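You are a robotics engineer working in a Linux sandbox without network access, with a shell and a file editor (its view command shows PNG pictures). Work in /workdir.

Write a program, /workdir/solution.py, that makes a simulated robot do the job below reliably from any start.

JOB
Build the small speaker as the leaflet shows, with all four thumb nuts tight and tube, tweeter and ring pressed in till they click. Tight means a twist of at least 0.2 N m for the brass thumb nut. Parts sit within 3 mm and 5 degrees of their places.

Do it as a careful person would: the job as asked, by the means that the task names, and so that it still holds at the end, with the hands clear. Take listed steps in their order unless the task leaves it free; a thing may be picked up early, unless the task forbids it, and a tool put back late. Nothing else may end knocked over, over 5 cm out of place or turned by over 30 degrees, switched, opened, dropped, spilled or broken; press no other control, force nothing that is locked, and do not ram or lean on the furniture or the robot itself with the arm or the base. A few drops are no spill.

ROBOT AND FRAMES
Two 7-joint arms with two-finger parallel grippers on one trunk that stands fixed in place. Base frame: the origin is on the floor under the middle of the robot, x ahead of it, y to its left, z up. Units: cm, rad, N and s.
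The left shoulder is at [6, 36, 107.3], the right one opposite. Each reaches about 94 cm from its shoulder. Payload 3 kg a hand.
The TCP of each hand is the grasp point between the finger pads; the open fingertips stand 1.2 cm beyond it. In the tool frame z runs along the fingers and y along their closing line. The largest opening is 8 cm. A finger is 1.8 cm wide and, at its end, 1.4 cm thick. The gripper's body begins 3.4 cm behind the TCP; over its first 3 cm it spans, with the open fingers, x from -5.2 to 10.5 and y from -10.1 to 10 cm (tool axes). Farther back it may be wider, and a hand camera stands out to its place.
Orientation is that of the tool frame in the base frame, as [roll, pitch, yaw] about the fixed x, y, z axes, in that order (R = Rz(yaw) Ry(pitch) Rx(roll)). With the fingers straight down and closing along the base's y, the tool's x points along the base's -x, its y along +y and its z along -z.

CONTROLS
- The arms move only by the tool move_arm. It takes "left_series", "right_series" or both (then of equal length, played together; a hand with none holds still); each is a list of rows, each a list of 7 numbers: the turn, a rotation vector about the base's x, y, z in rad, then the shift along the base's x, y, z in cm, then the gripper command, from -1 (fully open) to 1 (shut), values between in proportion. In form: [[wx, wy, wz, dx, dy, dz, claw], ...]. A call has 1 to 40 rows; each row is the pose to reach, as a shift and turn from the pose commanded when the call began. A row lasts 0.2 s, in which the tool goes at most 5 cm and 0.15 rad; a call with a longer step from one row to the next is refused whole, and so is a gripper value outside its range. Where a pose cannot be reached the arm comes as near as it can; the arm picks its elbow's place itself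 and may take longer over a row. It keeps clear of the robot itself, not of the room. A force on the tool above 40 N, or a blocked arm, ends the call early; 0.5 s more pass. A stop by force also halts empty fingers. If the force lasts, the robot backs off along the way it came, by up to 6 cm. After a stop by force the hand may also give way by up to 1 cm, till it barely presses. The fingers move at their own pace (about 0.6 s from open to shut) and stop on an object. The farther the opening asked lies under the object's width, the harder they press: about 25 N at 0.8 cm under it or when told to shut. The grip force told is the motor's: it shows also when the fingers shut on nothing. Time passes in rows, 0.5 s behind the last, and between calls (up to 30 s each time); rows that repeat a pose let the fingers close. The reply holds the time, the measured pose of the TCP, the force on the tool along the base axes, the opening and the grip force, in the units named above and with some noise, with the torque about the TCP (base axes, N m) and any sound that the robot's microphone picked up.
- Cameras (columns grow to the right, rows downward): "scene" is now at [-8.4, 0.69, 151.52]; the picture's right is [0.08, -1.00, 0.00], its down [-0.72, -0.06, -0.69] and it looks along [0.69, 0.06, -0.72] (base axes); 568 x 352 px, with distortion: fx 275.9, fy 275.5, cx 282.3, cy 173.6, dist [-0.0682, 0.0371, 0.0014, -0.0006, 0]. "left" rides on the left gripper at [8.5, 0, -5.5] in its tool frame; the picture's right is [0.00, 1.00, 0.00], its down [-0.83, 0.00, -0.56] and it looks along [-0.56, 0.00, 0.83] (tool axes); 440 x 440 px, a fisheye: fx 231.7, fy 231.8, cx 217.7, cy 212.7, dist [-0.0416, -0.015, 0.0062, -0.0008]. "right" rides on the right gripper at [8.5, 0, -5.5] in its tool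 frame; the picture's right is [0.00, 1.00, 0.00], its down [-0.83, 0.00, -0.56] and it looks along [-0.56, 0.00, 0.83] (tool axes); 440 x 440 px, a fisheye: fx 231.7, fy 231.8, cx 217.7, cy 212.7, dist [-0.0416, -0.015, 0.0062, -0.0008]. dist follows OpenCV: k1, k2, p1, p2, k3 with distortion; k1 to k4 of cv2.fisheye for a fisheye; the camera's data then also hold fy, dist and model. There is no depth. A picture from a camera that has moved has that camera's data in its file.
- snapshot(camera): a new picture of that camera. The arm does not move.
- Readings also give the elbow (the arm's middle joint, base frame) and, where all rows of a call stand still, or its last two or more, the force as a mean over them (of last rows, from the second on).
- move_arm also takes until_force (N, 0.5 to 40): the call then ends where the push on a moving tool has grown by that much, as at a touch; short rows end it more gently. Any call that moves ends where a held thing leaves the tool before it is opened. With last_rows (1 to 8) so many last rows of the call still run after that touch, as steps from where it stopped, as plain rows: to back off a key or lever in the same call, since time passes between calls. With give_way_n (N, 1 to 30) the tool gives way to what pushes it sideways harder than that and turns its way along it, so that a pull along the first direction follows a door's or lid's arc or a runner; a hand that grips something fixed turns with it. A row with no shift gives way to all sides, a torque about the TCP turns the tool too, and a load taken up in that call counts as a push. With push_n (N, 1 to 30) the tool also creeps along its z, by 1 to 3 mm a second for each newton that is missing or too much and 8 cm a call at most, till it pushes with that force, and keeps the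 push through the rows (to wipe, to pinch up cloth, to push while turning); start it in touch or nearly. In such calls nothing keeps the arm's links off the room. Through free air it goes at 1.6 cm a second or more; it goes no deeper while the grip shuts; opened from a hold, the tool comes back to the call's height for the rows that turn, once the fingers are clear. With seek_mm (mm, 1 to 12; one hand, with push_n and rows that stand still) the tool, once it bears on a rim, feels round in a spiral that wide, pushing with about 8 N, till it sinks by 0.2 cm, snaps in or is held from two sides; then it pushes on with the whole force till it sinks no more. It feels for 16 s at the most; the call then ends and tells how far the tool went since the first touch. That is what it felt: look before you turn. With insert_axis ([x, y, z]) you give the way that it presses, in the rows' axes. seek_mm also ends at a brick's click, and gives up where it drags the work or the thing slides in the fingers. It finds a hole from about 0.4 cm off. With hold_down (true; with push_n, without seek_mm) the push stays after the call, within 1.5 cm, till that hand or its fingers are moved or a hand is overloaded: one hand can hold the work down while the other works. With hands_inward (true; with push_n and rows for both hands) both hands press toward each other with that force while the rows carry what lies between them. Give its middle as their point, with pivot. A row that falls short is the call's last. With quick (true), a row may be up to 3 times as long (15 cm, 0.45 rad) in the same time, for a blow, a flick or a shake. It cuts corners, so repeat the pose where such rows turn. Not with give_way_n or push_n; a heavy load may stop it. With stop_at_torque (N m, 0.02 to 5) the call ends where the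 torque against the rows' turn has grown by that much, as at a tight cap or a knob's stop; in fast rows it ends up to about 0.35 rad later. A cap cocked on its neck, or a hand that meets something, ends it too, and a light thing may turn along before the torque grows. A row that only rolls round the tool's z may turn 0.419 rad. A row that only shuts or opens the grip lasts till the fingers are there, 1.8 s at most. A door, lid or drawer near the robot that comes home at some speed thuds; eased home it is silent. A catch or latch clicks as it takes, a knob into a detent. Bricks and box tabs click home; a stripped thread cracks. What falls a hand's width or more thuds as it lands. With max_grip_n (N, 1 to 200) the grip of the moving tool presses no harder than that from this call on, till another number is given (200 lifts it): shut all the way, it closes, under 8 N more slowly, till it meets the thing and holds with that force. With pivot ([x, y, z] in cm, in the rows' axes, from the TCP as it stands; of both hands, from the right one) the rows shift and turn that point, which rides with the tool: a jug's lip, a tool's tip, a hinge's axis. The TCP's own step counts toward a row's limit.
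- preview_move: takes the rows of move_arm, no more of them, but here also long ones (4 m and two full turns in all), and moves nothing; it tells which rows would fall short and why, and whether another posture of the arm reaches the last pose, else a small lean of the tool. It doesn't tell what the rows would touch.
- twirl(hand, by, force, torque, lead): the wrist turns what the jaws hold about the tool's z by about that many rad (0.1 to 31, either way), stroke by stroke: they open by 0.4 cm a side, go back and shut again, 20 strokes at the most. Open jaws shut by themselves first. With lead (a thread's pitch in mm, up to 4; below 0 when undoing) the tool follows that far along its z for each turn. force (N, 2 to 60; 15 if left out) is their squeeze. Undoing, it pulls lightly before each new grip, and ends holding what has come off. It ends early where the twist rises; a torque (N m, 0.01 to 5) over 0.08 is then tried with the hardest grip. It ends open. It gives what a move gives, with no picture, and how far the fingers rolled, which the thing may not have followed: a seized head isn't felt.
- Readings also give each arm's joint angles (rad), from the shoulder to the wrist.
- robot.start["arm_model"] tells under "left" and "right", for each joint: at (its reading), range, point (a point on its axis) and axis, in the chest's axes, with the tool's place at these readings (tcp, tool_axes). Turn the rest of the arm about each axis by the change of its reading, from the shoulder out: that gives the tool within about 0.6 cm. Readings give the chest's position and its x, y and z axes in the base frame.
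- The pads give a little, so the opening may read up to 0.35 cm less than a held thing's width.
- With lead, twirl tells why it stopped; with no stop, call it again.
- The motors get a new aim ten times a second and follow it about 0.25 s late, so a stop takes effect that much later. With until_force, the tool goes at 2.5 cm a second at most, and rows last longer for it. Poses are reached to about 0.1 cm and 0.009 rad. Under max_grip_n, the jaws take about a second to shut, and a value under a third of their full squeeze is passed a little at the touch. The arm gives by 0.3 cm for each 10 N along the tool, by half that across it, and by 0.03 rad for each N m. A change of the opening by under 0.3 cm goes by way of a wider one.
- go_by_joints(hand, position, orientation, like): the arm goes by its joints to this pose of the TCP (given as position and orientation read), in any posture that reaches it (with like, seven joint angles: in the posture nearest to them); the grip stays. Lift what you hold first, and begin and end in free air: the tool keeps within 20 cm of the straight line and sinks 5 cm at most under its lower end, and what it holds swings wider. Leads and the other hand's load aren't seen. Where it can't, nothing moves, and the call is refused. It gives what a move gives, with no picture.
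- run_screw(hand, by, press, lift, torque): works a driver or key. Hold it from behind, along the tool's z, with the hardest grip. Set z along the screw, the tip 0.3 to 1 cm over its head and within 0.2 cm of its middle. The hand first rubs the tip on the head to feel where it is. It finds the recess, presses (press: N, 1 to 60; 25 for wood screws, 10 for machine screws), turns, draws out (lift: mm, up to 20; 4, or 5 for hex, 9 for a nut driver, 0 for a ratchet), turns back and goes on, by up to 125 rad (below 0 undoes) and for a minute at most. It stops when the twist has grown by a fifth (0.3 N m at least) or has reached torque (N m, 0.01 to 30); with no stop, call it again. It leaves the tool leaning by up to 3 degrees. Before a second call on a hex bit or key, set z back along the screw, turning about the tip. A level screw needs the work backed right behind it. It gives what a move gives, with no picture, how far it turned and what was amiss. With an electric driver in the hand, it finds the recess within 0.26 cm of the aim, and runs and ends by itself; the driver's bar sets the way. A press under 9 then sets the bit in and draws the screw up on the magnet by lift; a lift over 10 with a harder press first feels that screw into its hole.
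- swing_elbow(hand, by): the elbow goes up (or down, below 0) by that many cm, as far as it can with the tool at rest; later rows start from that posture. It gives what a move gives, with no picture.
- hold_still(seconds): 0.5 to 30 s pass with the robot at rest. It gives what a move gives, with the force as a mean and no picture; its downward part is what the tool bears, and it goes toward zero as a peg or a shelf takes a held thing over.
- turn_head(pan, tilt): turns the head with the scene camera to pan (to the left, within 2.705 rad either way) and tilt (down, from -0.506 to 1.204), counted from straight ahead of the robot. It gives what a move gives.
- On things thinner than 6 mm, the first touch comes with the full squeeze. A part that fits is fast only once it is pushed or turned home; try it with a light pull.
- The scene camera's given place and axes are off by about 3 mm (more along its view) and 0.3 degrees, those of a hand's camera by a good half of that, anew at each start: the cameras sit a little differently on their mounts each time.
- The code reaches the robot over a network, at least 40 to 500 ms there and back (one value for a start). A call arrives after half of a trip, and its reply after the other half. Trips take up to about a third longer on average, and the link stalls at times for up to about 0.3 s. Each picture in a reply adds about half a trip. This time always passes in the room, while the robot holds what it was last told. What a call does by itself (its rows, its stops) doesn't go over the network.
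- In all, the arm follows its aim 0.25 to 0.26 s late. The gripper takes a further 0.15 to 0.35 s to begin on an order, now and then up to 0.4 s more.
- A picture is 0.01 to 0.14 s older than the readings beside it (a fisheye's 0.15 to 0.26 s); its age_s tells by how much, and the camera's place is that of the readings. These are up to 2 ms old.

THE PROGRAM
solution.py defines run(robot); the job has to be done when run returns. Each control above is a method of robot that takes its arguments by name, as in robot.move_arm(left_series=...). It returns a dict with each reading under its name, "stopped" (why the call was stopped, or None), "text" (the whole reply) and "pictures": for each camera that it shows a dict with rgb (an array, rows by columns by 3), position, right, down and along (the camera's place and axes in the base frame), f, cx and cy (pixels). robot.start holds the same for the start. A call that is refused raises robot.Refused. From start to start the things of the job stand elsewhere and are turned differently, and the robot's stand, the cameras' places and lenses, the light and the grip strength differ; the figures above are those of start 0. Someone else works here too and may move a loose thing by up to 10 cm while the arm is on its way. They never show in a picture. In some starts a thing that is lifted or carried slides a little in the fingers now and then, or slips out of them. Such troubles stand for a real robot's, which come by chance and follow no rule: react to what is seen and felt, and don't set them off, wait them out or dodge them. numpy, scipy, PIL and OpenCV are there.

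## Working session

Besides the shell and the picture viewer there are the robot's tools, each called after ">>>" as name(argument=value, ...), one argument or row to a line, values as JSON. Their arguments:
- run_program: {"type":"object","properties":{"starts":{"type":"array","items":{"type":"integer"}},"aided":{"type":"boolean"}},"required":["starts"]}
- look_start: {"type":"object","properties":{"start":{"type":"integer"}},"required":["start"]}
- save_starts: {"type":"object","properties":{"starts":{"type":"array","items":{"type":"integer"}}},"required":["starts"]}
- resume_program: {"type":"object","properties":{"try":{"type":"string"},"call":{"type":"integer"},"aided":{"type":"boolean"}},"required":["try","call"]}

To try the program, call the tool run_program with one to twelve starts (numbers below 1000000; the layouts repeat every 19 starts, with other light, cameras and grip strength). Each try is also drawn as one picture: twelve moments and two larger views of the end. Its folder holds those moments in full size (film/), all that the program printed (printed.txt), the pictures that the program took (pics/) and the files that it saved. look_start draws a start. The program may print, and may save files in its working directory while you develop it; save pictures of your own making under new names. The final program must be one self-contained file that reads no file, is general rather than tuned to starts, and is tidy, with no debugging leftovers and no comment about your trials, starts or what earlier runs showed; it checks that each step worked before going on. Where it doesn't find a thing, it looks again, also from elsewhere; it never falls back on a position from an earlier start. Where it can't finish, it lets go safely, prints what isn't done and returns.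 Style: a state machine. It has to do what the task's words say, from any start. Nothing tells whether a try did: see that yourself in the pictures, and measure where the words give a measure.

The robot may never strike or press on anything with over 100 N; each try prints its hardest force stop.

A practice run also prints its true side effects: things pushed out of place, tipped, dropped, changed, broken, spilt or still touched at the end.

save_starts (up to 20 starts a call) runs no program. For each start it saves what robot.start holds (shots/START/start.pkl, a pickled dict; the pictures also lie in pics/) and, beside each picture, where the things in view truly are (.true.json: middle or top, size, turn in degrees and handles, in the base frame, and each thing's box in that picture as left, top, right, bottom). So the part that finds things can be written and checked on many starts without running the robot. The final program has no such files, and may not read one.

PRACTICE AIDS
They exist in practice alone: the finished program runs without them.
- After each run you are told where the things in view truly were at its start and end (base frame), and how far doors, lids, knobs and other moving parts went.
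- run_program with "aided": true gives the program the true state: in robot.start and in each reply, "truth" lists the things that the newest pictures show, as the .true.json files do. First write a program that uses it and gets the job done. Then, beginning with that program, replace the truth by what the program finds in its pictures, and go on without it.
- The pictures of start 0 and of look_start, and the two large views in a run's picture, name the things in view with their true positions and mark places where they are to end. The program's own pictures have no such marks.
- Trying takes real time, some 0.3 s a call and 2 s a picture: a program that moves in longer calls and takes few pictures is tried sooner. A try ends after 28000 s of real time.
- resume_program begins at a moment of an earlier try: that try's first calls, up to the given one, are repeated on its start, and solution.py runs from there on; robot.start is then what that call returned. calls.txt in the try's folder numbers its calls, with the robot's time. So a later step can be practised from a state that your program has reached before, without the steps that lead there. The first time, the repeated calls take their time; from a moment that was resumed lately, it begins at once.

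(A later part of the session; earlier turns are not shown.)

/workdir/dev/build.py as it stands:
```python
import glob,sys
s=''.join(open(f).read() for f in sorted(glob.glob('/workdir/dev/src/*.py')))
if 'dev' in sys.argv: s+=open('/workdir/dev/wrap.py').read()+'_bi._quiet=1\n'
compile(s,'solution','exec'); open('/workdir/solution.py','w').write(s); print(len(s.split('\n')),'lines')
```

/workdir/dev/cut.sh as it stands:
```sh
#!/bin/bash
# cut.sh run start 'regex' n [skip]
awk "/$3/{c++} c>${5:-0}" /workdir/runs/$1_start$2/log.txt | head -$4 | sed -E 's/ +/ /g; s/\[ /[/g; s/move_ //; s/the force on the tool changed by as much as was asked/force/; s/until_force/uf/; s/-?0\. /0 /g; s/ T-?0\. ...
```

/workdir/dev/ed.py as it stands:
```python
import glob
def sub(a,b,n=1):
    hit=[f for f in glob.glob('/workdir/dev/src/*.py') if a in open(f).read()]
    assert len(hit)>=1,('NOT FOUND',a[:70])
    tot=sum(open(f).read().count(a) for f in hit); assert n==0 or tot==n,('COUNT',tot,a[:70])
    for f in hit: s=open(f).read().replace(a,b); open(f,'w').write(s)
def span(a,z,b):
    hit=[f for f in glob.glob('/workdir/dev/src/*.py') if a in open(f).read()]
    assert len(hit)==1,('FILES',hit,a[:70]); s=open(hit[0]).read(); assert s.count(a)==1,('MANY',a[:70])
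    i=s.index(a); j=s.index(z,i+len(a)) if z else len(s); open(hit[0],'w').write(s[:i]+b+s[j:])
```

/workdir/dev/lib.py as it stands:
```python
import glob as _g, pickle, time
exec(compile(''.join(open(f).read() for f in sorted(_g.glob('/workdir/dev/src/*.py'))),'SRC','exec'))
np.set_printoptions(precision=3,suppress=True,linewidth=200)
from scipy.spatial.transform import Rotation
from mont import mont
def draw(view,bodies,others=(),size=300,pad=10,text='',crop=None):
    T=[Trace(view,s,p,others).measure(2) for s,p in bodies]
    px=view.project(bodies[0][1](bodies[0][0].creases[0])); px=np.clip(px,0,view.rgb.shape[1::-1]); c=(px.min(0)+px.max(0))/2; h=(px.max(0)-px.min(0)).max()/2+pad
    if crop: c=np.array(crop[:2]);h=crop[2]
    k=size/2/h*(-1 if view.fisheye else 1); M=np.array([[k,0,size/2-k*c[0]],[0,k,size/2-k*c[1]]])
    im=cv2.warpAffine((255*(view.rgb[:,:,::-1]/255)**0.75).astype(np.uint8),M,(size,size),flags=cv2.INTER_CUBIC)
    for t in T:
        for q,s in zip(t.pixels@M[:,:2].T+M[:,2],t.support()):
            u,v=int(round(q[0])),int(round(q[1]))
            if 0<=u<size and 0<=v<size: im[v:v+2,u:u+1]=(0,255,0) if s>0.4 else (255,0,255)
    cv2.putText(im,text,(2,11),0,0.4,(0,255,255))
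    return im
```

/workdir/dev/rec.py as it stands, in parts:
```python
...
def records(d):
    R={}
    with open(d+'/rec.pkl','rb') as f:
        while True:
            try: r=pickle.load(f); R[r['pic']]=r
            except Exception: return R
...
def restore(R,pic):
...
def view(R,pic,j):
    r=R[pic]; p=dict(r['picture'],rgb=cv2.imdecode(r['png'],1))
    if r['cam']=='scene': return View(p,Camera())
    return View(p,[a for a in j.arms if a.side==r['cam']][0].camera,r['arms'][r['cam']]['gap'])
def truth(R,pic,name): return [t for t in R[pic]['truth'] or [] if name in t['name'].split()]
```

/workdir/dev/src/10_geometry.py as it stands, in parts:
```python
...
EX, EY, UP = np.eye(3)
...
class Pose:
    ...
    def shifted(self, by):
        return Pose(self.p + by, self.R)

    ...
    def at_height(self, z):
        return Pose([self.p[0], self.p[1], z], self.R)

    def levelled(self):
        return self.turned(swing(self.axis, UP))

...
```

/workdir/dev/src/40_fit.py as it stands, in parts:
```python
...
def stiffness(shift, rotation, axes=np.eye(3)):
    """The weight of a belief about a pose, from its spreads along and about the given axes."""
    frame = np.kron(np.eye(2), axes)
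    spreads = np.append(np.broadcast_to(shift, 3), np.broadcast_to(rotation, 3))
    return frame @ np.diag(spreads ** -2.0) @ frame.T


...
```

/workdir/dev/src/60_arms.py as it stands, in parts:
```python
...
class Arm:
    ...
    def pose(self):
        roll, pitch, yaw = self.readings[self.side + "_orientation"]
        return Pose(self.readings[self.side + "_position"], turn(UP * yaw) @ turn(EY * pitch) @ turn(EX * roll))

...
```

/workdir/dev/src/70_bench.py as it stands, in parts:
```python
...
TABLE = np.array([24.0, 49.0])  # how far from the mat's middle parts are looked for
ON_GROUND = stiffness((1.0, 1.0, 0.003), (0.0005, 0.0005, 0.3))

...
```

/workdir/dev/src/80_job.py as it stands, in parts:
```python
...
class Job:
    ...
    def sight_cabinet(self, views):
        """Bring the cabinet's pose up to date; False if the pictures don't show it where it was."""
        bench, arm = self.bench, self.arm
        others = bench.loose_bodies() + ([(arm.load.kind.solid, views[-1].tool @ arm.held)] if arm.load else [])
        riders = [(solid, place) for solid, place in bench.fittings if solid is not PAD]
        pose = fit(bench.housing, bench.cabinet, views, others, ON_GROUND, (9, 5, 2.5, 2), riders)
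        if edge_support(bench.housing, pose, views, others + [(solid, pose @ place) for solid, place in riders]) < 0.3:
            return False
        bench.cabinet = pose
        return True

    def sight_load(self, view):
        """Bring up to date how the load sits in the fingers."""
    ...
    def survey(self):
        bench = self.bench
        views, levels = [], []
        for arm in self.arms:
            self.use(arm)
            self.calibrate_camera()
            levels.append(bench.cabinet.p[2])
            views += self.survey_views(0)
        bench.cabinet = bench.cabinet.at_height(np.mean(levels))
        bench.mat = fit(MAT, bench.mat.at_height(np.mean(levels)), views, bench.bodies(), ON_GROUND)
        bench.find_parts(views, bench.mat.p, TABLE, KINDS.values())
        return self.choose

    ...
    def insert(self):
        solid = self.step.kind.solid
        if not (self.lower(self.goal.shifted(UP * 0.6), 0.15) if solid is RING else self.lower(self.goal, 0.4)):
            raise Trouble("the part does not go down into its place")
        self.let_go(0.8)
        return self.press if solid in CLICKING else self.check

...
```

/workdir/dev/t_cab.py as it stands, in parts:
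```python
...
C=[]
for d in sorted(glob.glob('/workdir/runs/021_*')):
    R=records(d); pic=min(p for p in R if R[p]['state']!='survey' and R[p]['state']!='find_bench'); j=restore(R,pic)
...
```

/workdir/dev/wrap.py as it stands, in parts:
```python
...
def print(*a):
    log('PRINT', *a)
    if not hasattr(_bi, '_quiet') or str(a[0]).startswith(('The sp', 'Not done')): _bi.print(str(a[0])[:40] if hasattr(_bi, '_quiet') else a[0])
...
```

```bash
cd /workdir/dev; grep -c "== nudge" /tmp/fake/{8,9,11,15}/log.txt; cat > t_cab2.py <<'E'
import sys,glob
from rec import *
for d in sys.argv[1:]:
    R=records('/workdir/runs/'+d)
    for pic,r in R.items():
        k=r['done'].index(False) if False in r['done'] else -1
        if k>3 and r['state'] in ('carry',):
            j=restore(R,pic); v=view(R,pic,j); j.bench.cabinet=j.bench.cabinet.shifted(UP*0.03)
            if j.arm.load: j.sight_load(v)
            t0=time.process_time(); ok=j.sight_cabinet([v]); t=truth(R,pic,'cabinet')[0]; c=j.bench.cabinet; tb=truth(R,pic,'baffle')[0]
            print(pic,j.step.title,ok,(c.p-t['centre'])[:2].round(2),(c.p-tb['centre'])[:2].round(2),'%.1f'%(math.degrees(c.yaw)-t['yaw']-90),'tilt %.2f cpu %.2f'%(math.degrees(c.tilt),time.process_time()-t0))
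E
OMP_NUM_THREADS=1 python t_cab2.py 021_start4 021_start13; for s in 1 5; do grep -A22 "not where" ../runs/021_start$s/log.txt | grep "==\|sight\|PRINT" | cut -c1-120; done
```

```text
/tmp/fake/8/log.txt:2
/tmp/fake/9/log.txt:1
/tmp/fake/11/log.txt:1
/tmp/fake/15/log.txt:1
51 right gasket True [0.12 0.11] [0.12 0.01] 0.1 tilt 0.10 cpu 0.04
55 left gasket True [0.17 0.08] [ 0.07 -0.02] 0.0 tilt 0.09 cpu 0.04
61 left woofer True [ 0.03 -0.02] [ 0.13 -0.02] 0.2 tilt 0.16 cpu 0.05
69 right woofer True [0.14 0.09] [ 0.14 -0.01] -0.4 tilt 0.18 cpu 0.06
73 right front nut True [0.1  0.03] [ 0.1  -0.07] -0.2 tilt 0.17 cpu 0.06
80 right rear nut True [-0.    0.03] [-0.    0.03] -0.4 tilt 0.15 cpu 0.08
85 left front nut True [-0.02  0.13] [-0.02  0.03] -0.6 tilt 0.16 cpu 0.07
94 left rear nut True [0.   0.11] [0.   0.01] -0.4 tilt 0.19 cpu 0.08
98 tube True [0.13 0.03] [ 0.13 -0.07] 0.2 tilt 0.21 cpu 0.12
105 tweeter True [0.03 0.14] [0.03 0.04] 0.4 tilt 0.19 cpu 0.13
110 ring True [0.06 0.17] [0.06 0.07] 0.4 tilt 0.20 cpu 0.14
53 left gasket True [ 0.1  -0.06] [-0.    0.04] 0.6 tilt 0.04 cpu 0.04
57 left woofer True [0.08 0.  ] [-0.02  0.  ] 0.5 tilt 0.03 cpu 0.05
65 right woofer True [-0.1   0.11] [0.   0.01] -0.5 tilt 0.11 cpu 0.06
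69 right front nut True [-0.09 -0.16] [ 0.01 -0.16] -0.4 tilt 0.10 cpu 0.06
PRINT right pad: the pad is not where it was
== recover [right pad] t282 cpu41
== choose [right pad] t285 cpu41
== search [right pad] t285 cpu41
PRINT board: the board is not where it was
== recover [board] t110 cpu34
== choose [board] t113 cpu34
== search [board] t113 cpu34
```

```bash
cd /workdir/dev; cat > /tmp/e.py <<'E'
import sys; sys.path.insert(0,'/workdir/dev')
from ed import *
sub('''        bench.cabinet = pose
        return True''','''        bench.cabinet = pose.levelled().at_height(bench.cabinet.p[2])
        return True''')
sub('ON_GROUND = stiffness((1.0, 1.0, 0.003), (0.0005, 0.0005, 0.3))','ON_GROUND = stiffness((1.0, 1.0, 0.001), (0.0001, 0.0001, 0.3))')
sub('bench.cabinet = bench.cabinet.at_height(np.mean(levels))','bench.cabinet = bench.cabinet.levelled().at_height(np.mean(levels))')
E
python /tmp/e.py; for s in 1 5; do grep -B12 -A75 "not where" ../runs/021_start$s/log.txt | grep "==\|sight\|PRINT" | cut -c1-120; done; python build.py dev
```

```text
== choose [left pad] t267 cpu40
== locate [right pad] t267 cpu40
      sight False 
PRINT right pad: the pad is not where it was
== recover [right pad] t282 cpu41
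== choose [right pad] t285 cpu41
== search [right pad] t285 cpu41
== choose [right pad] t292 cpu43
== locate [right pad] t292 cpu43
      sight True pad [ 64.92 -31.07  73.75] yaw128 tilt0.0 ERR [ 0.02  0.03 -0.04] tilt 0 dyaw -0
== pick [right pad] t304 cpu45
== carry [right pad] t312 cpu45
== lay_in [right pad] t320 cpu45
== check [right pad] t325 cpu45
      sight True pad [ 76.54 -13.66  74.94] yaw-1 tilt0.0 ERR [-0.06  0.04 -0.05] tilt 0 dyaw 0
PRINT right pad: the part does not sit in its place
== recover [right pad] t333 cpu47
== choose [right pad] t336 cpu47
== locate [right pad] t336 cpu48
      sight True pad [ 76.51 -13.65  74.94] yaw-1 tilt0.0 ERR [-0.09  0.05 -0.05] tilt 0 dyaw 0
PRINT right pad: the pad cannot be gripped as it lies
== recover [right pad] t345 cpu50
== choose [right pad] t350 cpu50
== locate [right pad] t350 cpu51
      sight True pad [ 76.53 -13.67  74.94] yaw179 tilt0.0 ERR [-0.07  0.03 -0.05] tilt 0 dyaw -0
== choose [] t77 cpu29
== locate [board] t77 cpu32
      sight False 
PRINT board: the board is not where it was
== recover [board] t110 cpu34
== choose [board] t113 cpu34
== search [board] t113 cpu34
== choose [board] t119 cpu35
== locate [board] t119 cpu39
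      sight True board [69.33 37.99 72.97] yaw108 tilt0.0 ERR [ 0.03  0.09 -0.01] tilt 0 dyaw -0
== pick [board] t132 cpu44
== set_down [board] t142 cpu44
== choose [board] t152 cpu44
== slide_cabinet [board] t152 cpu45
== choose [board] t172 cpu45
== locate [board] t172 cpu46
      sight True board [61.36 15.86 73.75] yaw90 tilt0.0 ERR [ 0.06  0.06 -0.04] tilt 0 dyaw -1
== pick [board] t180 cpu47
2044 lines
```

>>> run_program(
  starts=[6,8,10,11,15,16,18,0,1,5,13,14],
  aided=true,
)

```text
start 6: the program ran to its end; ended at 1291 s after 536 calls; force stops 0; side effects: none; picture: runs/025_start6/film.png
truly, at the start (base frame, cm): open speaker cabinet middle [81.5, -2.7, 79.3], turned -90.0 degrees; crossover board middle [60.9, 30.8, 74.7], turned -74.0 degrees; speaker baffle middle [64.0, -2.7, 74.9], turned -90.0 degrees; damping pad middle [65.5, 18.3, 75.0], turned 104.0 degrees; fibre gasket middle [82.5, 29.8, 74.6], turned -90.0 degrees; small woofer middle [83.0, 18.8, 76.0], turned -87.0 degrees; damping pad middle [60.4, -36.5, 75.0], turned -100.0 degrees; fibre gasket middle [82.5, -35.2, 74.6], turned -90.0 degrees; small woofer middle [83.0, -24.2, 76.0], turned -93.0 degrees; brass thumb nut middle [55.7, 22.4, 74.1], turned 97.0 degrees; brass thumb nut middle [60.5, 40.6, 73.7], turned -162.0 degrees; brass thumb nut middle [73.3, -23.4, 74.5], turned 89.0 degrees; brass thumb nut middle [60.2, -43.6, 73.7], turned 125.0 degrees; dome tweeter middle [86.8, -44.0, 74.8], turned -153.0 degrees; waveguide ring middle [69.4, -37.8, 74.4], turned 152.0 degrees; bass tube middle [81.9, 39.4, 75.2], turned -99.0 degrees
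truly, at the end (base frame, cm): open speaker cabinet middle [76.6, 3.5, 79.3], turned -93.0 degrees; speaker baffle middle [76.6, 3.5, 82.2], turned -94.0 degrees; fibre gasket middle [77.1, 12.0, 82.8], turned -94.0 degrees; small woofer middle [77.1, 12.0, 81.8], turned -94.0 degrees; damping pad middle [76.1, -5.0, 76.2], turned -93.0 degrees; fibre gasket middle [76.0, -5.0, 82.8], turned -94.0 degrees; small woofer middle [76.0, -4.9, 81.8], turned -94.0 degrees; brass thumb nut middle [55.7, 22.4, 74.1], turned 97.0 degrees; brass thumb nut middle [60.5, 40.6, 73.7], turned -162.0 degrees; brass thumb nut middle [71.7, -27.2, 74.5], turned 171.0 degrees; brass thumb nut middle [72.0, -4.7, 84.6], turned 22.0 degrees; dome tweeter middle [86.8, -44.0, 74.8], turned -153.0 degrees; waveguide ring middle [69.4, -37.8, 74.4], turned 152.0 degrees; bass tube middle [81.9, 39.4, 75.2], turned -99.0 degrees
Not done: right front nut, right rear nu

start 8: the program ran to its end; ended at 1034 s after 438 calls; force stops 0; side effects: none; picture: runs/025_start8/film.png
truly, at the start (base frame, cm): open speaker cabinet middle [77.7, -2.3, 79.3], turned -90.0 degrees; crossover board middle [65.9, 36.5, 74.6], turned -93.0 degrees; speaker baffle middle [60.2, -2.5, 74.9], turned -90.0 degrees; damping pad middle [73.9, 38.9, 74.7], turned 16.0 degrees; fibre gasket middle [78.4, 30.2, 74.6], turned -90.0 degrees; small woofer middle [79.0, 19.2, 76.0], turned -87.0 degrees; damping pad middle [55.6, -22.1, 75.0], turned -88.0 degrees; fibre gasket middle [78.9, -34.8, 74.6], turned -90.0 degrees; small woofer middle [65.7, -24.7, 76.0], turned 96.0 degrees; brass thumb nut middle [65.2, 21.9, 74.5], turned -127.0 degrees; brass thumb nut middle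 [53.8, 26.8, 74.5], turned 9.0 degrees; brass thumb nut middle [49.1, -46.5, 73.7], turned 43.0 degrees; brass thumb nut middle [83.0, -43.5, 73.7], turned -6.0 degrees; dome tweeter middle [68.5, -44.4, 74.8], turned 160.0 degrees; waveguide ring middle [64.9, -32.7, 74.4], turned 132.0 degrees; bass tube middle [54.4, 33.5, 76.0], turned -126.0 degrees
truly, at the end (base frame, cm): open speaker cabinet middle [74.3, -4.1, 79.3], turned -89.0 degrees; crossover board middle [74.3, -4.1, 76.3], turned -88.0 degrees; speaker baffle middle [74.3, -4.1, 82.2], turned -89.0 degrees; fibre gasket middle [74.1, 4.4, 82.8], turned -89.0 degrees; small woofer middle [74.1, 4.4, 81.8], turned -89.0 degrees; fibre gasket middle [74.5, -12.6, 82.8], turned -89.0 degrees; small woofer middle [74.4, -12.6, 81.8], turned 91.0 degrees; brass thumb nut middle [65.2, 21.9, 74.5], turned -127.0 degrees; brass thumb nut middle [53.8, 26.8, 74.5], turned 9.0 degrees; brass thumb nut middle [70.4, -12.7, 84.6], turned -127.0 degrees; brass thumb nut middle [60.3, -16.5, 74.5], turned 98.0 degrees; dome tweeter middle [68.5, -44.4, 74.8], turned 160.0 degrees; waveguide ring middle [64.9, -32.7, 74.4], turned 132.0 degrees; bass tube middle [54.4, 33.5, 76.0], turned -126.0 degrees
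Not done: right front nut, right rear nu

start 10: the program ran to its end; ended at 1083 s after 553 calls; force stops 0; side effects: none; picture: runs/025_start10/film.png
truly, at the start (base frame, cm): open speaker cabinet middle [76.5, -2.7, 79.3], turned -90.0 degrees; crossover board middle [65.7, 29.5, 74.7], turned -4.0 degrees; speaker baffle middle [59.0, -2.7, 74.9], turned -90.0 degrees; damping pad middle [69.0, 37.9, 74.7], turned 43.0 degrees; fibre gasket middle [77.5, 29.8, 74.6], turned -90.0 degrees; small woofer middle [78.0, 18.8, 76.0], turned -87.0 degrees; damping pad middle [64.1, -29.2, 75.0], turned -62.0 degrees; fibre gasket middle [77.5, -35.2, 74.6], turned -90.0 degrees; small woofer middle [78.0, -24.2, 76.0], turned -93.0 degrees; brass thumb nut middle [56.5, 39.5, 73.7], turned -135.0 degrees; brass thumb nut middle [55.5, 26.2, 74.5], turned 19.0 degrees; brass thumb nut middle [50.6, -33.1, 74.0], turned 150.0 degrees; brass thumb nut middle [66.5, -46.0, 73.7], turned -151.0 degrees; dome tweeter middle [66.0, -40.1, 75.6], turned -88.0 degrees; waveguide ring middle [56.5, -45.3, 73.6], turned 174.0 degrees; bass tube middle [67.1, 22.3, 76.0], turned 17.0 degrees
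truly, at the end (base frame, cm): open speaker cabinet middle [71.7, -5.2, 79.3], turned -89.0 degrees; speaker baffle middle [71.7, -5.3, 82.2], turned -89.0 degrees; fibre gasket middle [71.6, 3.2, 82.8], turned -89.0 degrees; small woofer middle [71.5, 3.2, 81.8], turned -88.0 degrees; fibre gasket middle [71.9, -13.7, 82.8], turned -89.0 degrees; small woofer middle [71.9, -13.7, 81.8], turned -89.0 degrees; brass thumb nut middle [56.5, 39.5, 73.7], turned -135.0 degrees; brass thumb nut middle [55.5, 26.2, 74.5], turned 19.0 degrees; brass thumb nut middle [56.1, -12.3, 74.5], turned -83.0 degrees; brass thumb nut middle [67.8, -13.8, 84.6], turned 98.0 degrees; dome tweeter middle [66.0, -40.1, 75.6], turned -88.0 degrees; waveguide ring middle [56.5, -45.3, 73.6], turned 174.0 degrees; bass tube middle [67.1, 22.3, 76.0], turned 17.0 degrees
Not done: right rear nut, left front nut

start 11: the program ran to its end; ended at 1030 s after 442 calls; force stops 0; side effects: none; picture: runs/025_start11/film.png
truly, at the start (base frame, cm): open speaker cabinet middle [71.5, -7.7, 79.3], turned -90.0 degrees; crossover board middle [55.5, 30.5, 74.7], turned 145.0 degrees; speaker baffle middle [54.0, -7.7, 74.9], turned -90.0 degrees; damping pad middle [58.6, 17.1, 75.0], turned -170.0 degrees; fibre gasket middle [72.5, 24.8, 74.6], turned -90.0 degrees; small woofer middle [74.9, 15.6, 76.0], turned -118.0 degrees; damping pad middle [60.0, -29.2, 75.0], turned -86.0 degrees; fibre gasket middle [72.5, -40.2, 74.6], turned -90.0 degrees; small woofer middle [69.5, -30.3, 76.0], turned -5.0 degrees; brass thumb nut middle [66.3, 35.2, 73.7], turned -128.0 degrees; brass thumb nut middle [51.9, 21.1, 74.5], turned 73.0 degrees; brass thumb nut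 middle [45.4, -25.4, 73.9], turned 173.0 degrees; brass thumb nut middle [49.0, -36.8, 74.5], turned -10.0 degrees; dome tweeter middle [46.3, -49.1, 74.8], turned -5.0 degrees; waveguide ring middle [58.3, -44.0, 74.4], turned 140.0 degrees; bass tube middle [47.1, 27.9, 76.0], turned -94.0 degrees
truly, at the end (base frame, cm): open speaker cabinet middle [71.5, -7.6, 79.3], turned -90.0 degrees; crossover board middle [71.5, -7.6, 76.3], turned 90.0 degrees; speaker baffle middle [71.6, -7.7, 82.2], turned -90.0 degrees; fibre gasket middle [71.6, 0.8, 82.8], turned -90.0 degrees; small woofer middle [71.6, 0.8, 81.8], turned -90.0 degrees; fibre gasket middle [71.6, -16.2, 82.8], turned -90.0 degrees; small woofer middle [71.7, -16.1, 81.8], turned -90.0 degrees; brass thumb nut middle [66.3, 35.2, 73.7], turned -128.0 degrees; brass thumb nut middle [51.9, 21.1, 74.5], turned 73.0 degrees; brass thumb nut middle [55.7, -17.2, 74.5], turned -143.0 degrees; brass thumb nut middle [67.5, -16.1, 84.6], turned -173.0 degrees; dome tweeter middle [46.3, -49.1, 74.8], turned -5.0 degrees; waveguide ring middle [58.3, -44.0, 74.4], turned 140.0 degrees; bass tube middle [47.1, 27.9, 76.0], turned -94.0 degrees
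Not done: right front nut, right rear nu

start 15: the program ran to its end; ended at 1208 s after 556 calls; force stops 0; side effects: none; picture: runs/025_start15/film.png
truly, at the start (base frame, cm): open speaker cabinet middle [81.5, 7.3, 79.3], turned -90.0 degrees; crossover board middle [59.7, 46.0, 74.6], turned 15.0 degrees; speaker baffle middle [64.0, 7.3, 74.9], turned -90.0 degrees; damping pad middle [72.9, 49.0, 74.2], turned 178.0 degrees; fibre gasket middle [82.5, 39.8, 74.6], turned -90.0 degrees; small woofer middle [83.0, 28.8, 76.0], turned -87.0 degrees; damping pad middle [70.0, -14.2, 75.0], turned -86.0 degrees; fibre gasket middle [82.5, -25.2, 74.6], turned -90.0 degrees; small woofer middle [83.0, -14.2, 76.0], turned -93.0 degrees; brass thumb nut middle [73.4, 39.1, 74.5], turned -162.0 degrees; brass thumb nut middle [65.6, 31.1, 74.5], turned 83.0 degrees; brass thumb nut middle [55.7, -18.3, 74.1], turned -38.0 degrees; brass thumb nut middle [67.1, -20.6, 74.5], turned -121.0 degrees; dome tweeter middle [65.5, -35.5, 74.8], turned 48.0 degrees; waveguide ring middle [70.2, -26.8, 74.4], turned 155.0 degrees; bass tube middle [70.7, 30.1, 76.0], turned 63.0 degrees
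truly, at the end (base frame, cm): open speaker cabinet middle [78.0, -7.4, 79.3], turned -87.0 degrees; crossover board middle [78.0, -7.4, 76.3], turned 93.0 degrees; speaker baffle middle [77.9, -7.3, 82.2], turned -87.0 degrees; fibre gasket middle [77.6, 1.2, 82.8], turned -87.0 degrees; small woofer middle [77.6, 1.2, 81.8], turned -87.0 degrees; fibre gasket middle [78.3, -15.8, 82.8], turned -87.0 degrees; small woofer middle [78.3, -15.9, 81.8], turned -87.0 degrees; brass thumb nut middle [73.5, 0.9, 84.6], turned -121.0 degrees; brass thumb nut middle [81.7, 1.3, 84.6], turned 114.0 degrees; brass thumb nut middle [82.5, -15.7, 84.6], turned -21.0 degrees; brass thumb nut middle [74.3, -16.1, 84.6], turned 126.0 degrees; dome tweeter middle [80.3, -7.2, 83.0], turned 49.0 degrees; waveguide ring middle [80.3, -7.2, 84.3], turned 139.0 degrees; bass tube middle [75.0, -7.5, 81.4], turned 61.0 degrees
The speaker is built.

start 16: the program ran to its end; ended at 1079 s after 462 calls; force stops 0; side effects: none; picture: runs/025_start16/film.png
truly, at the start (base frame, cm): open speaker cabinet middle [76.2, 5.5, 79.3], turned -91.0 degrees; crossover board middle [66.4, 41.5, 74.7], turned 156.0 degrees; speaker baffle middle [58.7, 5.7, 74.9], turned -91.0 degrees; damping pad middle [64.9, 27.1, 75.0], turned -95.0 degrees; fibre gasket middle [77.5, 38.0, 74.6], turned -91.0 degrees; small woofer middle [77.9, 27.0, 76.0], turned -88.0 degrees; damping pad middle [64.5, -15.9, 75.0], turned -87.0 degrees; fibre gasket middle [76.9, -27.0, 74.6], turned -91.0 degrees; small woofer middle [77.5, -16.0, 76.0], turned -94.0 degrees; brass thumb nut middle [87.0, 24.2, 74.5], turned 115.0 degrees; brass thumb nut middle [55.2, 33.9, 74.5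], turned 39.0 degrees; brass thumb nut middle [59.4, -29.9, 74.5], turned 77.0 degrees; brass thumb nut middle [54.5, -26.2, 74.5], turned 146.0 degrees; dome tweeter middle [64.7, -24.8, 75.6], turned -179.0 degrees; waveguide ring middle [52.5, -33.2, 74.2], turned -111.0 degrees; bass tube middle [58.7, 41.6, 76.0], turned 135.0 degrees
truly, at the end (base frame, cm): open speaker cabinet middle [71.7, 9.3, 79.3], turned -92.0 degrees; speaker baffle middle [71.8, 9.4, 82.2], turned -92.0 degrees; fibre gasket middle [72.1, 17.9, 82.8], turned -92.0 degrees; small woofer middle [72.1, 17.9, 81.8], turned -92.0 degrees; fibre gasket middle [71.5, 0.9, 82.8], turned -92.0 degrees; small woofer middle [71.4, 0.9, 81.8], turned -92.0 degrees; brass thumb nut middle [87.0, 24.2, 74.5], turned 115.0 degrees; brass thumb nut middle [55.2, 33.9, 74.5], turned 39.0 degrees; brass thumb nut middle [67.3, 1.0, 84.6], turned -121.0 degrees; brass thumb nut middle [71.9, -20.6, 74.5], turned 180.0 degrees; dome tweeter middle [64.7, -24.8, 75.6], turned -179.0 degrees; waveguide ring middle [52.5, -33.2, 74.2], turned -111.0 degrees; bass tube middle [58.7, 41.6, 76.0], turned 135.0 degrees
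Not done: right front nut, right rear nu

start 18: the program ran to its end; ended at 1034 s after 473 calls; force stops 0; side effects: none; picture: runs/025_start18/film.png
truly, at the start (base frame, cm): open speaker cabinet middle [76.5, -2.7, 79.3], turned -90.0 degrees; crossover board middle [66.7, 28.3, 74.7], turned -141.0 degrees; speaker baffle middle [59.0, -2.7, 74.9], turned -90.0 degrees; damping pad middle [62.7, 17.7, 75.0], turned -6.0 degrees; fibre gasket middle [77.5, 29.8, 74.6], turned -90.0 degrees; small woofer middle [76.1, 18.4, 76.0], turned 97.0 degrees; damping pad middle [64.2, -43.4, 74.7], turned 68.0 degrees; fibre gasket middle [77.5, -35.2, 74.6], turned -90.0 degrees; small woofer middle [82.9, -26.1, 76.0], turned -113.0 degrees; brass thumb nut middle [53.3, 18.6, 74.5], turned 153.0 degrees; brass thumb nut middle [56.0, 23.0, 74.5], turned 180.0 degrees; brass thumb nut middle [53.2, -24.2, 74.5], turned -157.0 degrees; brass thumb nut middle [52.7, -44.6, 73.7], turned -152.0 degrees; dome tweeter middle [60.5, -31.1, 75.6], turned -89.0 degrees; waveguide ring middle [60.1, -23.3, 74.4], turned -107.0 degrees; bass tube middle [55.4, 33.6, 76.0], turned -65.0 degrees
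truly, at the end (base frame, cm): open speaker cabinet middle [71.3, -7.9, 79.3], turned -88.0 degrees; crossover board middle [71.4, -7.9, 76.3], turned -88.0 degrees; speaker baffle middle [71.4, -8.0, 82.2], turned -88.0 degrees; fibre gasket middle [71.1, 0.5, 82.8], turned -88.0 degrees; small woofer middle [71.1, 0.5, 81.8], turned 92.0 degrees; fibre gasket middle [71.7, -16.5, 82.8], turned -88.0 degrees; small woofer middle [71.6, -16.5, 81.8], turned -88.0 degrees; brass thumb nut middle [53.3, 18.6, 74.5], turned 153.0 degrees; brass thumb nut middle [56.0, 23.0, 74.5], turned 180.0 degrees; brass thumb nut middle [67.5, -16.5, 84.6], turned 12.0 degrees; brass thumb nut middle [56.0, -15.3, 74.5], turned -45.0 degrees; dome tweeter middle [60.5, -31.1, 75.6], turned -89.0 degrees; waveguide ring middle [60.1, -23.3, 74.4], turned -107.0 degrees; bass tube middle [55.4, 33.6, 76.0], turned -65.0 degrees
Not done: right front nut, right rear nu

start 0: the program ran to its end; ended at 1409 s after 698 calls; force stops 0; side effects: none; picture: runs/025_start0/film.png
truly, at the start (base frame, cm): open speaker cabinet middle [76.5, 7.3, 79.3], turned -90.0 degrees; crossover board middle [66.1, 37.7, 74.7], turned 79.0 degrees; speaker baffle middle [59.0, 7.3, 74.9], turned -90.0 degrees; damping pad middle [73.0, 48.5, 74.7], turned -139.0 degrees; fibre gasket middle [77.5, 39.8, 74.6], turned -90.0 degrees; small woofer middle [78.0, 28.8, 76.0], turned -87.0 degrees; damping pad middle [64.1, -17.7, 75.0], turned -7.0 degrees; fibre gasket middle [77.5, -25.2, 74.6], turned -90.0 degrees; small woofer middle [78.0, -14.2, 76.0], turned -93.0 degrees; brass thumb nut middle [64.9, 27.2, 74.5], turned -178.0 degrees; brass thumb nut middle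 [56.0, 27.2, 74.5], turned 44.0 degrees; brass thumb nut middle [67.8, -32.1, 73.7], turned 35.0 degrees; brass thumb nut middle [50.5, -12.2, 73.9], turned 152.0 degrees; dome tweeter middle [58.0, -33.8, 74.8], turned -24.0 degrees; waveguide ring middle [74.6, -32.0, 74.2], turned 2.0 degrees; bass tube middle [87.1, 35.3, 76.0], turned -168.0 degrees
truly, at the end (base frame, cm): open speaker cabinet middle [71.1, 1.4, 79.3], turned -90.0 degrees; crossover board middle [71.1, 1.5, 76.3], turned 90.0 degrees; speaker baffle middle [71.0, 1.4, 82.2], turned -90.0 degrees; fibre gasket middle [71.0, 9.9, 82.8], turned -90.0 degrees; small woofer middle [71.0, 9.9, 81.8], turned -90.0 degrees; fibre gasket middle [71.2, -7.1, 82.8], turned -90.0 degrees; small woofer middle [71.1, -7.2, 81.8], turned -90.0 degrees; brass thumb nut middle [67.0, 9.9, 84.6], turned -96.0 degrees; brass thumb nut middle [75.2, 9.9, 84.6], turned 106.0 degrees; brass thumb nut middle [67.0, -7.1, 84.6], turned 131.0 degrees; brass thumb nut middle [75.2, -7.1, 84.6], turned -18.0 degrees; dome tweeter middle [73.4, 1.4, 83.0], turned -45.0 degrees; waveguide ring middle [73.4, 1.4, 84.3], turned -62.0 degrees; bass tube middle [68.1, 1.4, 81.4], turned 175.0 degrees
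The speaker is built.

start 1: the program ran to its end; ended at 693 s after 313 calls; force stops 0; side effects: none; picture: runs/025_start1/film.png
truly, at the start (base frame, cm): open speaker cabinet middle [81.5, -7.7, 79.3], turned -90.0 degrees; crossover board middle [59.9, 33.4, 74.4], turned -29.0 degrees; speaker baffle middle [64.0, -7.7, 74.9], turned -90.0 degrees; damping pad middle [72.2, 23.6, 75.0], turned -90.0 degrees; fibre gasket middle [82.5, 24.8, 74.6], turned -90.0 degrees; small woofer middle [86.5, 14.7, 76.0], turned -106.0 degrees; damping pad middle [71.7, -29.1, 75.0], turned -139.0 degrees; fibre gasket middle [82.5, -40.2, 74.6], turned -90.0 degrees; small woofer middle [86.5, -30.5, 76.0], turned 75.0 degrees; brass thumb nut middle [54.9, -0.6, 73.7], turned -7.0 degrees; brass thumb nut middle [74.2, 31.7, 74.2], turned 6.0 degrees; brass thumb nut middle [73.9, -50.3, 73.7], turned 54.0 degrees; brass thumb nut middle [58.2, -44.5, 74.5], turned 67.0 degrees; dome tweeter middle [61.1, -51.0, 74.8], turned -14.0 degrees; waveguide ring middle [72.8, -39.3, 74.4], turned -91.0 degrees; bass tube middle [86.0, 34.1, 75.2], turned -87.0 degrees
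truly, at the end (base frame, cm): open speaker cabinet middle [76.0, -9.7, 79.3], turned -90.0 degrees; speaker baffle middle [75.9, -9.8, 82.2], turned -90.0 degrees; fibre gasket middle [75.9, -1.3, 82.8], turned -90.0 degrees; small woofer middle [75.8, -1.3, 81.8], turned -90.0 degrees; damping pad middle [76.0, -18.1, 76.2], turned -90.0 degrees; fibre gasket middle [75.9, -18.3, 82.8], turned -90.0 degrees; small woofer middle [61.4, -36.0, 76.3], turned 81.0 degrees; brass thumb nut middle [54.9, -0.6, 73.7], turned -7.0 degrees; brass thumb nut middle [74.2, 31.7, 74.2], turned 6.0 degrees; brass thumb nut middle [73.9, -50.3, 73.7], turned 54.0 degrees; brass thumb nut middle [58.2, -44.5, 74.5], turned 67.0 degrees; dome tweeter middle [61.1, -51.0, 74.8], turned -14.0 degrees; waveguide ring middle [72.8, -39.3, 74.4], turned -91.0 degrees; bass tube middle [86.0, 34.1, 75.2], turned -87.0 degrees
Not done: right woofer, right front nut,

start 5: the program ran to its end; ended at 1035 s after 521 calls; force stops 0; side effects: none; picture: runs/025_start5/film.png
truly, at the start (base frame, cm): open speaker cabinet middle [80.6, -4.4, 79.3], turned -89.0 degrees; crossover board middle [63.6, 39.9, 73.9], turned -160.0 degrees; speaker baffle middle [63.1, -4.6, 74.9], turned -89.0 degrees; damping pad middle [69.4, 14.4, 75.0], turned 168.0 degrees; fibre gasket middle [81.3, 28.1, 74.6], turned -89.0 degrees; small woofer middle [81.9, 17.1, 76.0], turned -86.0 degrees; damping pad middle [72.0, -40.3, 75.0], turned -10.0 degrees; fibre gasket middle [81.9, -36.9, 74.6], turned -89.0 degrees; small woofer middle [79.8, -26.3, 76.0], turned -175.0 degrees; brass thumb nut middle [76.0, 34.5, 74.0], turned 30.0 degrees; brass thumb nut middle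 [55.9, 22.9, 74.5], turned 19.0 degrees; brass thumb nut middle [55.2, -37.2, 74.1], turned 84.0 degrees; brass thumb nut middle [73.6, -33.5, 74.5], turned -75.0 degrees; dome tweeter middle [57.6, -22.8, 75.6], turned -102.0 degrees; waveguide ring middle [66.5, -27.3, 74.4], turned -114.0 degrees; bass tube middle [81.9, 38.8, 74.6], turned -164.0 degrees
truly, at the end (base frame, cm): open speaker cabinet middle [75.4, -8.5, 79.3], turned -88.0 degrees; speaker baffle middle [75.4, -8.6, 82.2], turned -88.0 degrees; fibre gasket middle [75.0, -0.1, 82.8], turned -88.0 degrees; small woofer middle [75.0, -0.2, 81.8], turned -88.0 degrees; fibre gasket middle [75.6, -17.1, 82.8], turned -88.0 degrees; small woofer middle [75.6, -17.1, 81.8], turned 92.0 degrees; brass thumb nut middle [76.0, 34.5, 74.0], turned 30.0 degrees; brass thumb nut middle [55.9, 22.9, 74.5], turned 19.0 degrees; brass thumb nut middle [71.6, -17.2, 84.6], turned -126.0 degrees; brass thumb nut middle [60.2, -14.2, 74.5], turned -14.0 degrees; dome tweeter middle [57.6, -22.8, 75.6], turned -102.0 degrees; waveguide ring middle [66.5, -27.3, 74.4], turned -114.0 degrees; bass tube middle [81.9, 38.8, 74.6], turned -164.0 degrees
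Not done: right front nut, right rear nu

start 13: the program ran to its end; ended at 1121 s after 521 calls; force stops 0; side effects: none; picture: runs/025_start13/film.png
truly, at the start (base frame, cm): open speaker cabinet middle [76.5, 2.3, 79.3], turned -90.0 degrees; crossover board middle [60.3, 31.5, 74.7], turned -75.0 degrees; speaker baffle middle [59.0, 2.3, 74.9], turned -90.0 degrees; damping pad middle [62.8, 22.8, 75.0], turned 143.0 degrees; fibre gasket middle [77.5, 34.8, 74.6], turned -90.0 degrees; small woofer middle [81.1, 24.1, 76.0], turned 99.0 degrees; damping pad middle [53.9, -38.7, 74.7], turned 32.0 degrees; fibre gasket middle [77.5, -30.2, 74.6], turned -90.0 degrees; small woofer middle [78.0, -19.2, 76.0], turned -93.0 degrees; brass thumb nut middle [71.5, 28.0, 74.5], turned 2.0 degrees; brass thumb nut middle [62.1, 41.3, 74.0], turned 8.0 degrees; brass thumb nut middle [83.8, -38.8, 73.7], turned 0.0 degrees; brass thumb nut middle [88.9, -26.7, 74.2], turned 97.0 degrees; dome tweeter middle [65.5, -37.8, 75.1], turned -68.0 degrees; waveguide ring middle [65.5, -24.2, 74.4], turned -35.0 degrees; bass tube middle [54.2, 43.9, 75.2], turned 162.0 degrees
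truly, at the end (base frame, cm): open speaker cabinet middle [71.2, 6.2, 79.3], turned -91.0 degrees; speaker baffle middle [71.1, 6.3, 82.2], turned -91.0 degrees; fibre gasket middle [71.2, 14.7, 82.8], turned -90.0 degrees; small woofer middle [71.2, 14.7, 81.8], turned 90.0 degrees; fibre gasket middle [71.0, -2.2, 82.8], turned -91.0 degrees; small woofer middle [71.1, -2.2, 81.8], turned -91.0 degrees; brass thumb nut middle [71.5, 28.0, 74.5], turned 2.0 degrees; brass thumb nut middle [62.1, 41.3, 74.0], turned 8.0 degrees; brass thumb nut middle [67.0, -2.3, 84.6], turned -84.0 degrees; brass thumb nut middle [58.9, -28.1, 74.5], turned 158.0 degrees; dome tweeter middle [65.5, -37.8, 75.1], turned -68.0 degrees; waveguide ring middle [65.5, -24.2, 74.4], turned -35.0 degrees; bass tube middle [54.2, 43.9, 75.2], turned 162.0 degrees
Not done: right front nut, right rear nu

start 14: the program ran to its end; ended at 1129 s after 529 calls; force stops 0; side effects: none; picture: runs/025_start14/film.png
truly, at the start (base frame, cm): open speaker cabinet middle [71.5, 2.3, 79.3], turned -90.0 degrees; crossover board middle [72.2, 44.9, 73.9], turned -55.0 degrees; speaker baffle middle [54.0, 2.3, 74.9], turned -90.0 degrees; damping pad middle [62.3, 25.5, 75.0], turned -47.0 degrees; fibre gasket middle [72.5, 34.8, 74.6], turned -90.0 degrees; small woofer middle [73.0, 23.8, 76.0], turned -87.0 degrees; damping pad middle [58.1, -40.6, 74.2], turned 10.0 degrees; fibre gasket middle [72.5, -30.2, 74.6], turned -90.0 degrees; small woofer middle [75.0, -19.0, 76.0], turned -65.0 degrees; brass thumb nut middle [45.6, 25.9, 74.1], turned 141.0 degrees; brass thumb nut middle [61.2, 39.5, 74.5], turned -41.0 degrees; brass thumb nut middle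 [56.6, -16.1, 74.5], turned 110.0 degrees; brass thumb nut middle [51.5, -37.9, 73.7], turned 34.0 degrees; dome tweeter middle [73.7, -38.3, 74.8], turned 151.0 degrees; waveguide ring middle [63.2, -28.7, 74.4], turned 3.0 degrees; bass tube middle [54.4, 44.8, 74.6], turned -9.0 degrees
truly, at the end (base frame, cm): open speaker cabinet middle [66.9, 0.5, 79.3], turned -89.0 degrees; crossover board middle [66.9, 0.5, 76.3], turned -89.0 degrees; speaker baffle middle [66.8, 0.6, 82.2], turned -89.0 degrees; fibre gasket middle [66.6, 9.1, 82.8], turned -89.0 degrees; small woofer middle [66.6, 9.0, 81.8], turned -89.0 degrees; fibre gasket middle [67.0, -7.9, 82.8], turned -89.0 degrees; small woofer middle [67.0, -7.9, 81.8], turned -89.0 degrees; brass thumb nut middle [70.8, 9.1, 84.6], turned 174.0 degrees; brass thumb nut middle [62.6, 8.9, 84.6], turned -28.0 degrees; brass thumb nut middle [71.2, -7.9, 84.6], turned -75.0 degrees; brass thumb nut middle [63.0, -8.1, 84.6], turned -39.0 degrees; dome tweeter middle [69.2, 0.6, 83.0], turned 139.0 degrees; waveguide ring middle [69.2, 0.6, 84.3], turned 0.0 degrees; bass tube middle [63.9, 0.5, 81.4], turned -46.0 degrees
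The speaker is built.
```

```bash
cd /workdir; cat > dev/tr.sh <<'E'
#!/bin/bash
# troubles of a run
for d in /workdir/runs/$1_start*; do echo -n "${d##*_}: "; grep PRINT $d/log.txt | cut -c7-70 | sed -E 's/Not done.*/NOT DONE/; s/ the / /g; s/right /R /; s/left /L /; s/ calls.*//' | uniq -c | sed -E 's/^ +1 //; s/^ +//' | tr '\n' ';'; echo " slides $(grep -c '== slide' $d/log.txt) setdowns $(grep -c '== set_down' $d/log.txt) nudges $(grep -c '== nudge' $d/log.txt) seeks $(grep -c seek_mm $d/log.txt) $(grep -o "HEARD [a-z, ]*" $d/log.txt | cut -c7- | tr -d '\n')"; done
E
chmod +x dev/tr.sh; dev/tr.sh 025;  W=170 dev/cut.sh 025 8 '== tighten' 16 | sed -E 's/; the commanded.*//'
```

```text
start0: R pad: pad cannot be drawn to its place;2 R pad: pad is not where it was;R pad: pad cannot be drawn to its place;R pad: fingertips missed pad;2 R pad: pad cannot be drawn to its place;L woofer: woofer is not where it was;R front nut: part does not sit in its place;3 R front nut: nut does not find its stud;The speaker is built.;t 1409; slides 4 setdowns 4 nudges 9 seeks 6 snap snap snap 
start1: R woofer: woofer slipped out of fingers;R woofer: woofer is not where it was;9 R woofer: woofer cannot be gripped as it lies;NOT DONE;t 692; slides 3 setdowns 3 nudges 0 seeks 0 
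start10: L woofer: woofer is not where it was;R woofer: woofer slipped out of fingers;R front nut: part does not sit in its place;R front nut: nut slipped out of fingers;R front nut: nut is not where it was;R rear nut: nut slipped out of fingers;10 R rear nut: nut did not catch its thread;NOT DONE;t 1083; slides 5 setdowns 4 nudges 0 seeks 1 
start11: L gasket: woofer is not where it was;R front nut: part does not sit in its place;10 R front nut: nut does not find its stud;NOT DONE;t 1030; slides 0 setdowns 4 nudges 2 seeks 10 
start13: board: board slipped out of fingers;board: board is not where it was;R front nut: part does not sit in its place;4 R front nut: nut does not find its stud;R front nut: nut slipped out of fingers;5 R front nut: nut does not find its stud;NOT DONE;t 1120; slides 4 setdowns 7 nudges 0 seeks 9 
start14: 4 tube: tube is not where it was;The speaker is built.;t 1129; slides 5 setdowns 1 nudges 0 seeks 1 snap snap snap 
start15: The speaker is built.;t 1208; slides 8 setdowns 2 nudges 1 seeks 3 snap snap snap 
start16: 2 R pad: pad cannot be drawn to its place;R front nut: part does not sit in its place;10 R front nut: nut does not find its stud;NOT DONE;t 1079; slides 3 setdowns 3 nudges 4 seeks 10 
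start18: R front nut: part does not sit in its place;3 R front nut: nut does not find its stud;7 R front nut: part does not sit in its place;NOT DONE;t 1033; slides 3 setdowns 2 nudges 0 seeks 4 
start5: R front nut: part does not sit in its place;3 R front nut: nut does not find its stud;7 R front nut: part does not sit in its place;NOT DONE;t 1035; slides 3 setdowns 4 nudges 2 seeks 4 
start6: 2 L pad: pad cannot be drawn to its place;R front nut: part does not sit in its place;10 R front nut: nut does not find its stud;NOT DONE;t 1290; slides 9 setdowns 4 nudges 3 seeks 11 
start8: R front nut: part does not sit in its place;10 R front nut: nut does not find its stud;NOT DONE;t 1034; slides 4 setdowns 3 nudges 0 seeks 10 
== tighten [right front nut] t569 cpu33
 262 t573 r[11][0 0 3.45 0 0.02 0.06 0.16] max_grip_n=200 -> [70.35 -12.74 85.5 ] F[0.2 -0.6 0.6] gap3.40/0 j7 -1.99 
 263 t574 r[1][0 0 0 0 0 0 1.] -> [70.37 -12.75 85.52] F[-0.4 -0.5 -0.2] gap2.39/41 j7 -1.98 
 264 t577 r[18][0 0 -1.25 0 0 0 1. ] stop_at_torque=0.27 -> [70.4 -12.77 85.52] F[-1.1 -0.3 2.1] T-0.22 gap2.26/41 j7 -1.54 STOP stopped in row 9 (right hand): the torque
 265 t579 r[18][0 0 -1.25 0 0 0 1. ] stop_at_torque=0.27 -> [70.4 -12.77 85.52] F[-1.3 0.2 0.2] T-0.24 gap2.26/40 j7 -1.51 STOP stopped in row 3 (right hand): the torque 
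 266 t580 r[18][0 0 -1.25 0 0 0 1. ] stop_at_torque=0.27 -> [70.4 -12.77 85.52] F[1.4 2. -0.2] T-0.26 gap2.26/41 j7 -1.49 STOP stopped in row 2 (right hand): the torque g
 267 t581 r[1][0 0 0 0 0 0 0.16] -> [70.4 -12.77 85.52] F[0.2 0.2 -0.4] gap3.33/0 j7 -1.49 
== check [right front nut] t581 cpu33
 268 t583 r[2][0 0 0.01 0 0 2.21 0.16] -> [70.39 -12.73 87.79] F[0.3 0.1 0 ] gap3.33/0 j7 -1.51 
 269 t585 r[6][0 0 0 -1.62 2.73 5.47 -1. ] -> [68.77 -10.03 93.33] F[-1.5 -0.1 0.4] gap7.98/0 j7 -1.49 
 270 pic 65 right
 cab True cabinet [74.16 -4.03 73.77] yaw1 tilt0.0 ERR [-0.14 0.17 -0.03] tilt 0 dyaw 0
 271 t588 r[11][0 0 -0.85 3.08 2.15 0.97 -1. ] -> [71.85 -7.9 94.14] F[0.3 0.3 -0.5] gap7.98/0 j7 -0.69 
 272 pic 66 right
 cab True cabinet [74.19 -4.04 73.77] yaw1 tilt0.0 ERR [-0.11 0.16 -0.03] tilt 0 dyaw 0
 sight True nut [70.35 -12.49 83.82] yaw2 tilt9.9 ERR [-0.05 0.19 -0.1 ] tilt 0 dyaw 40
```

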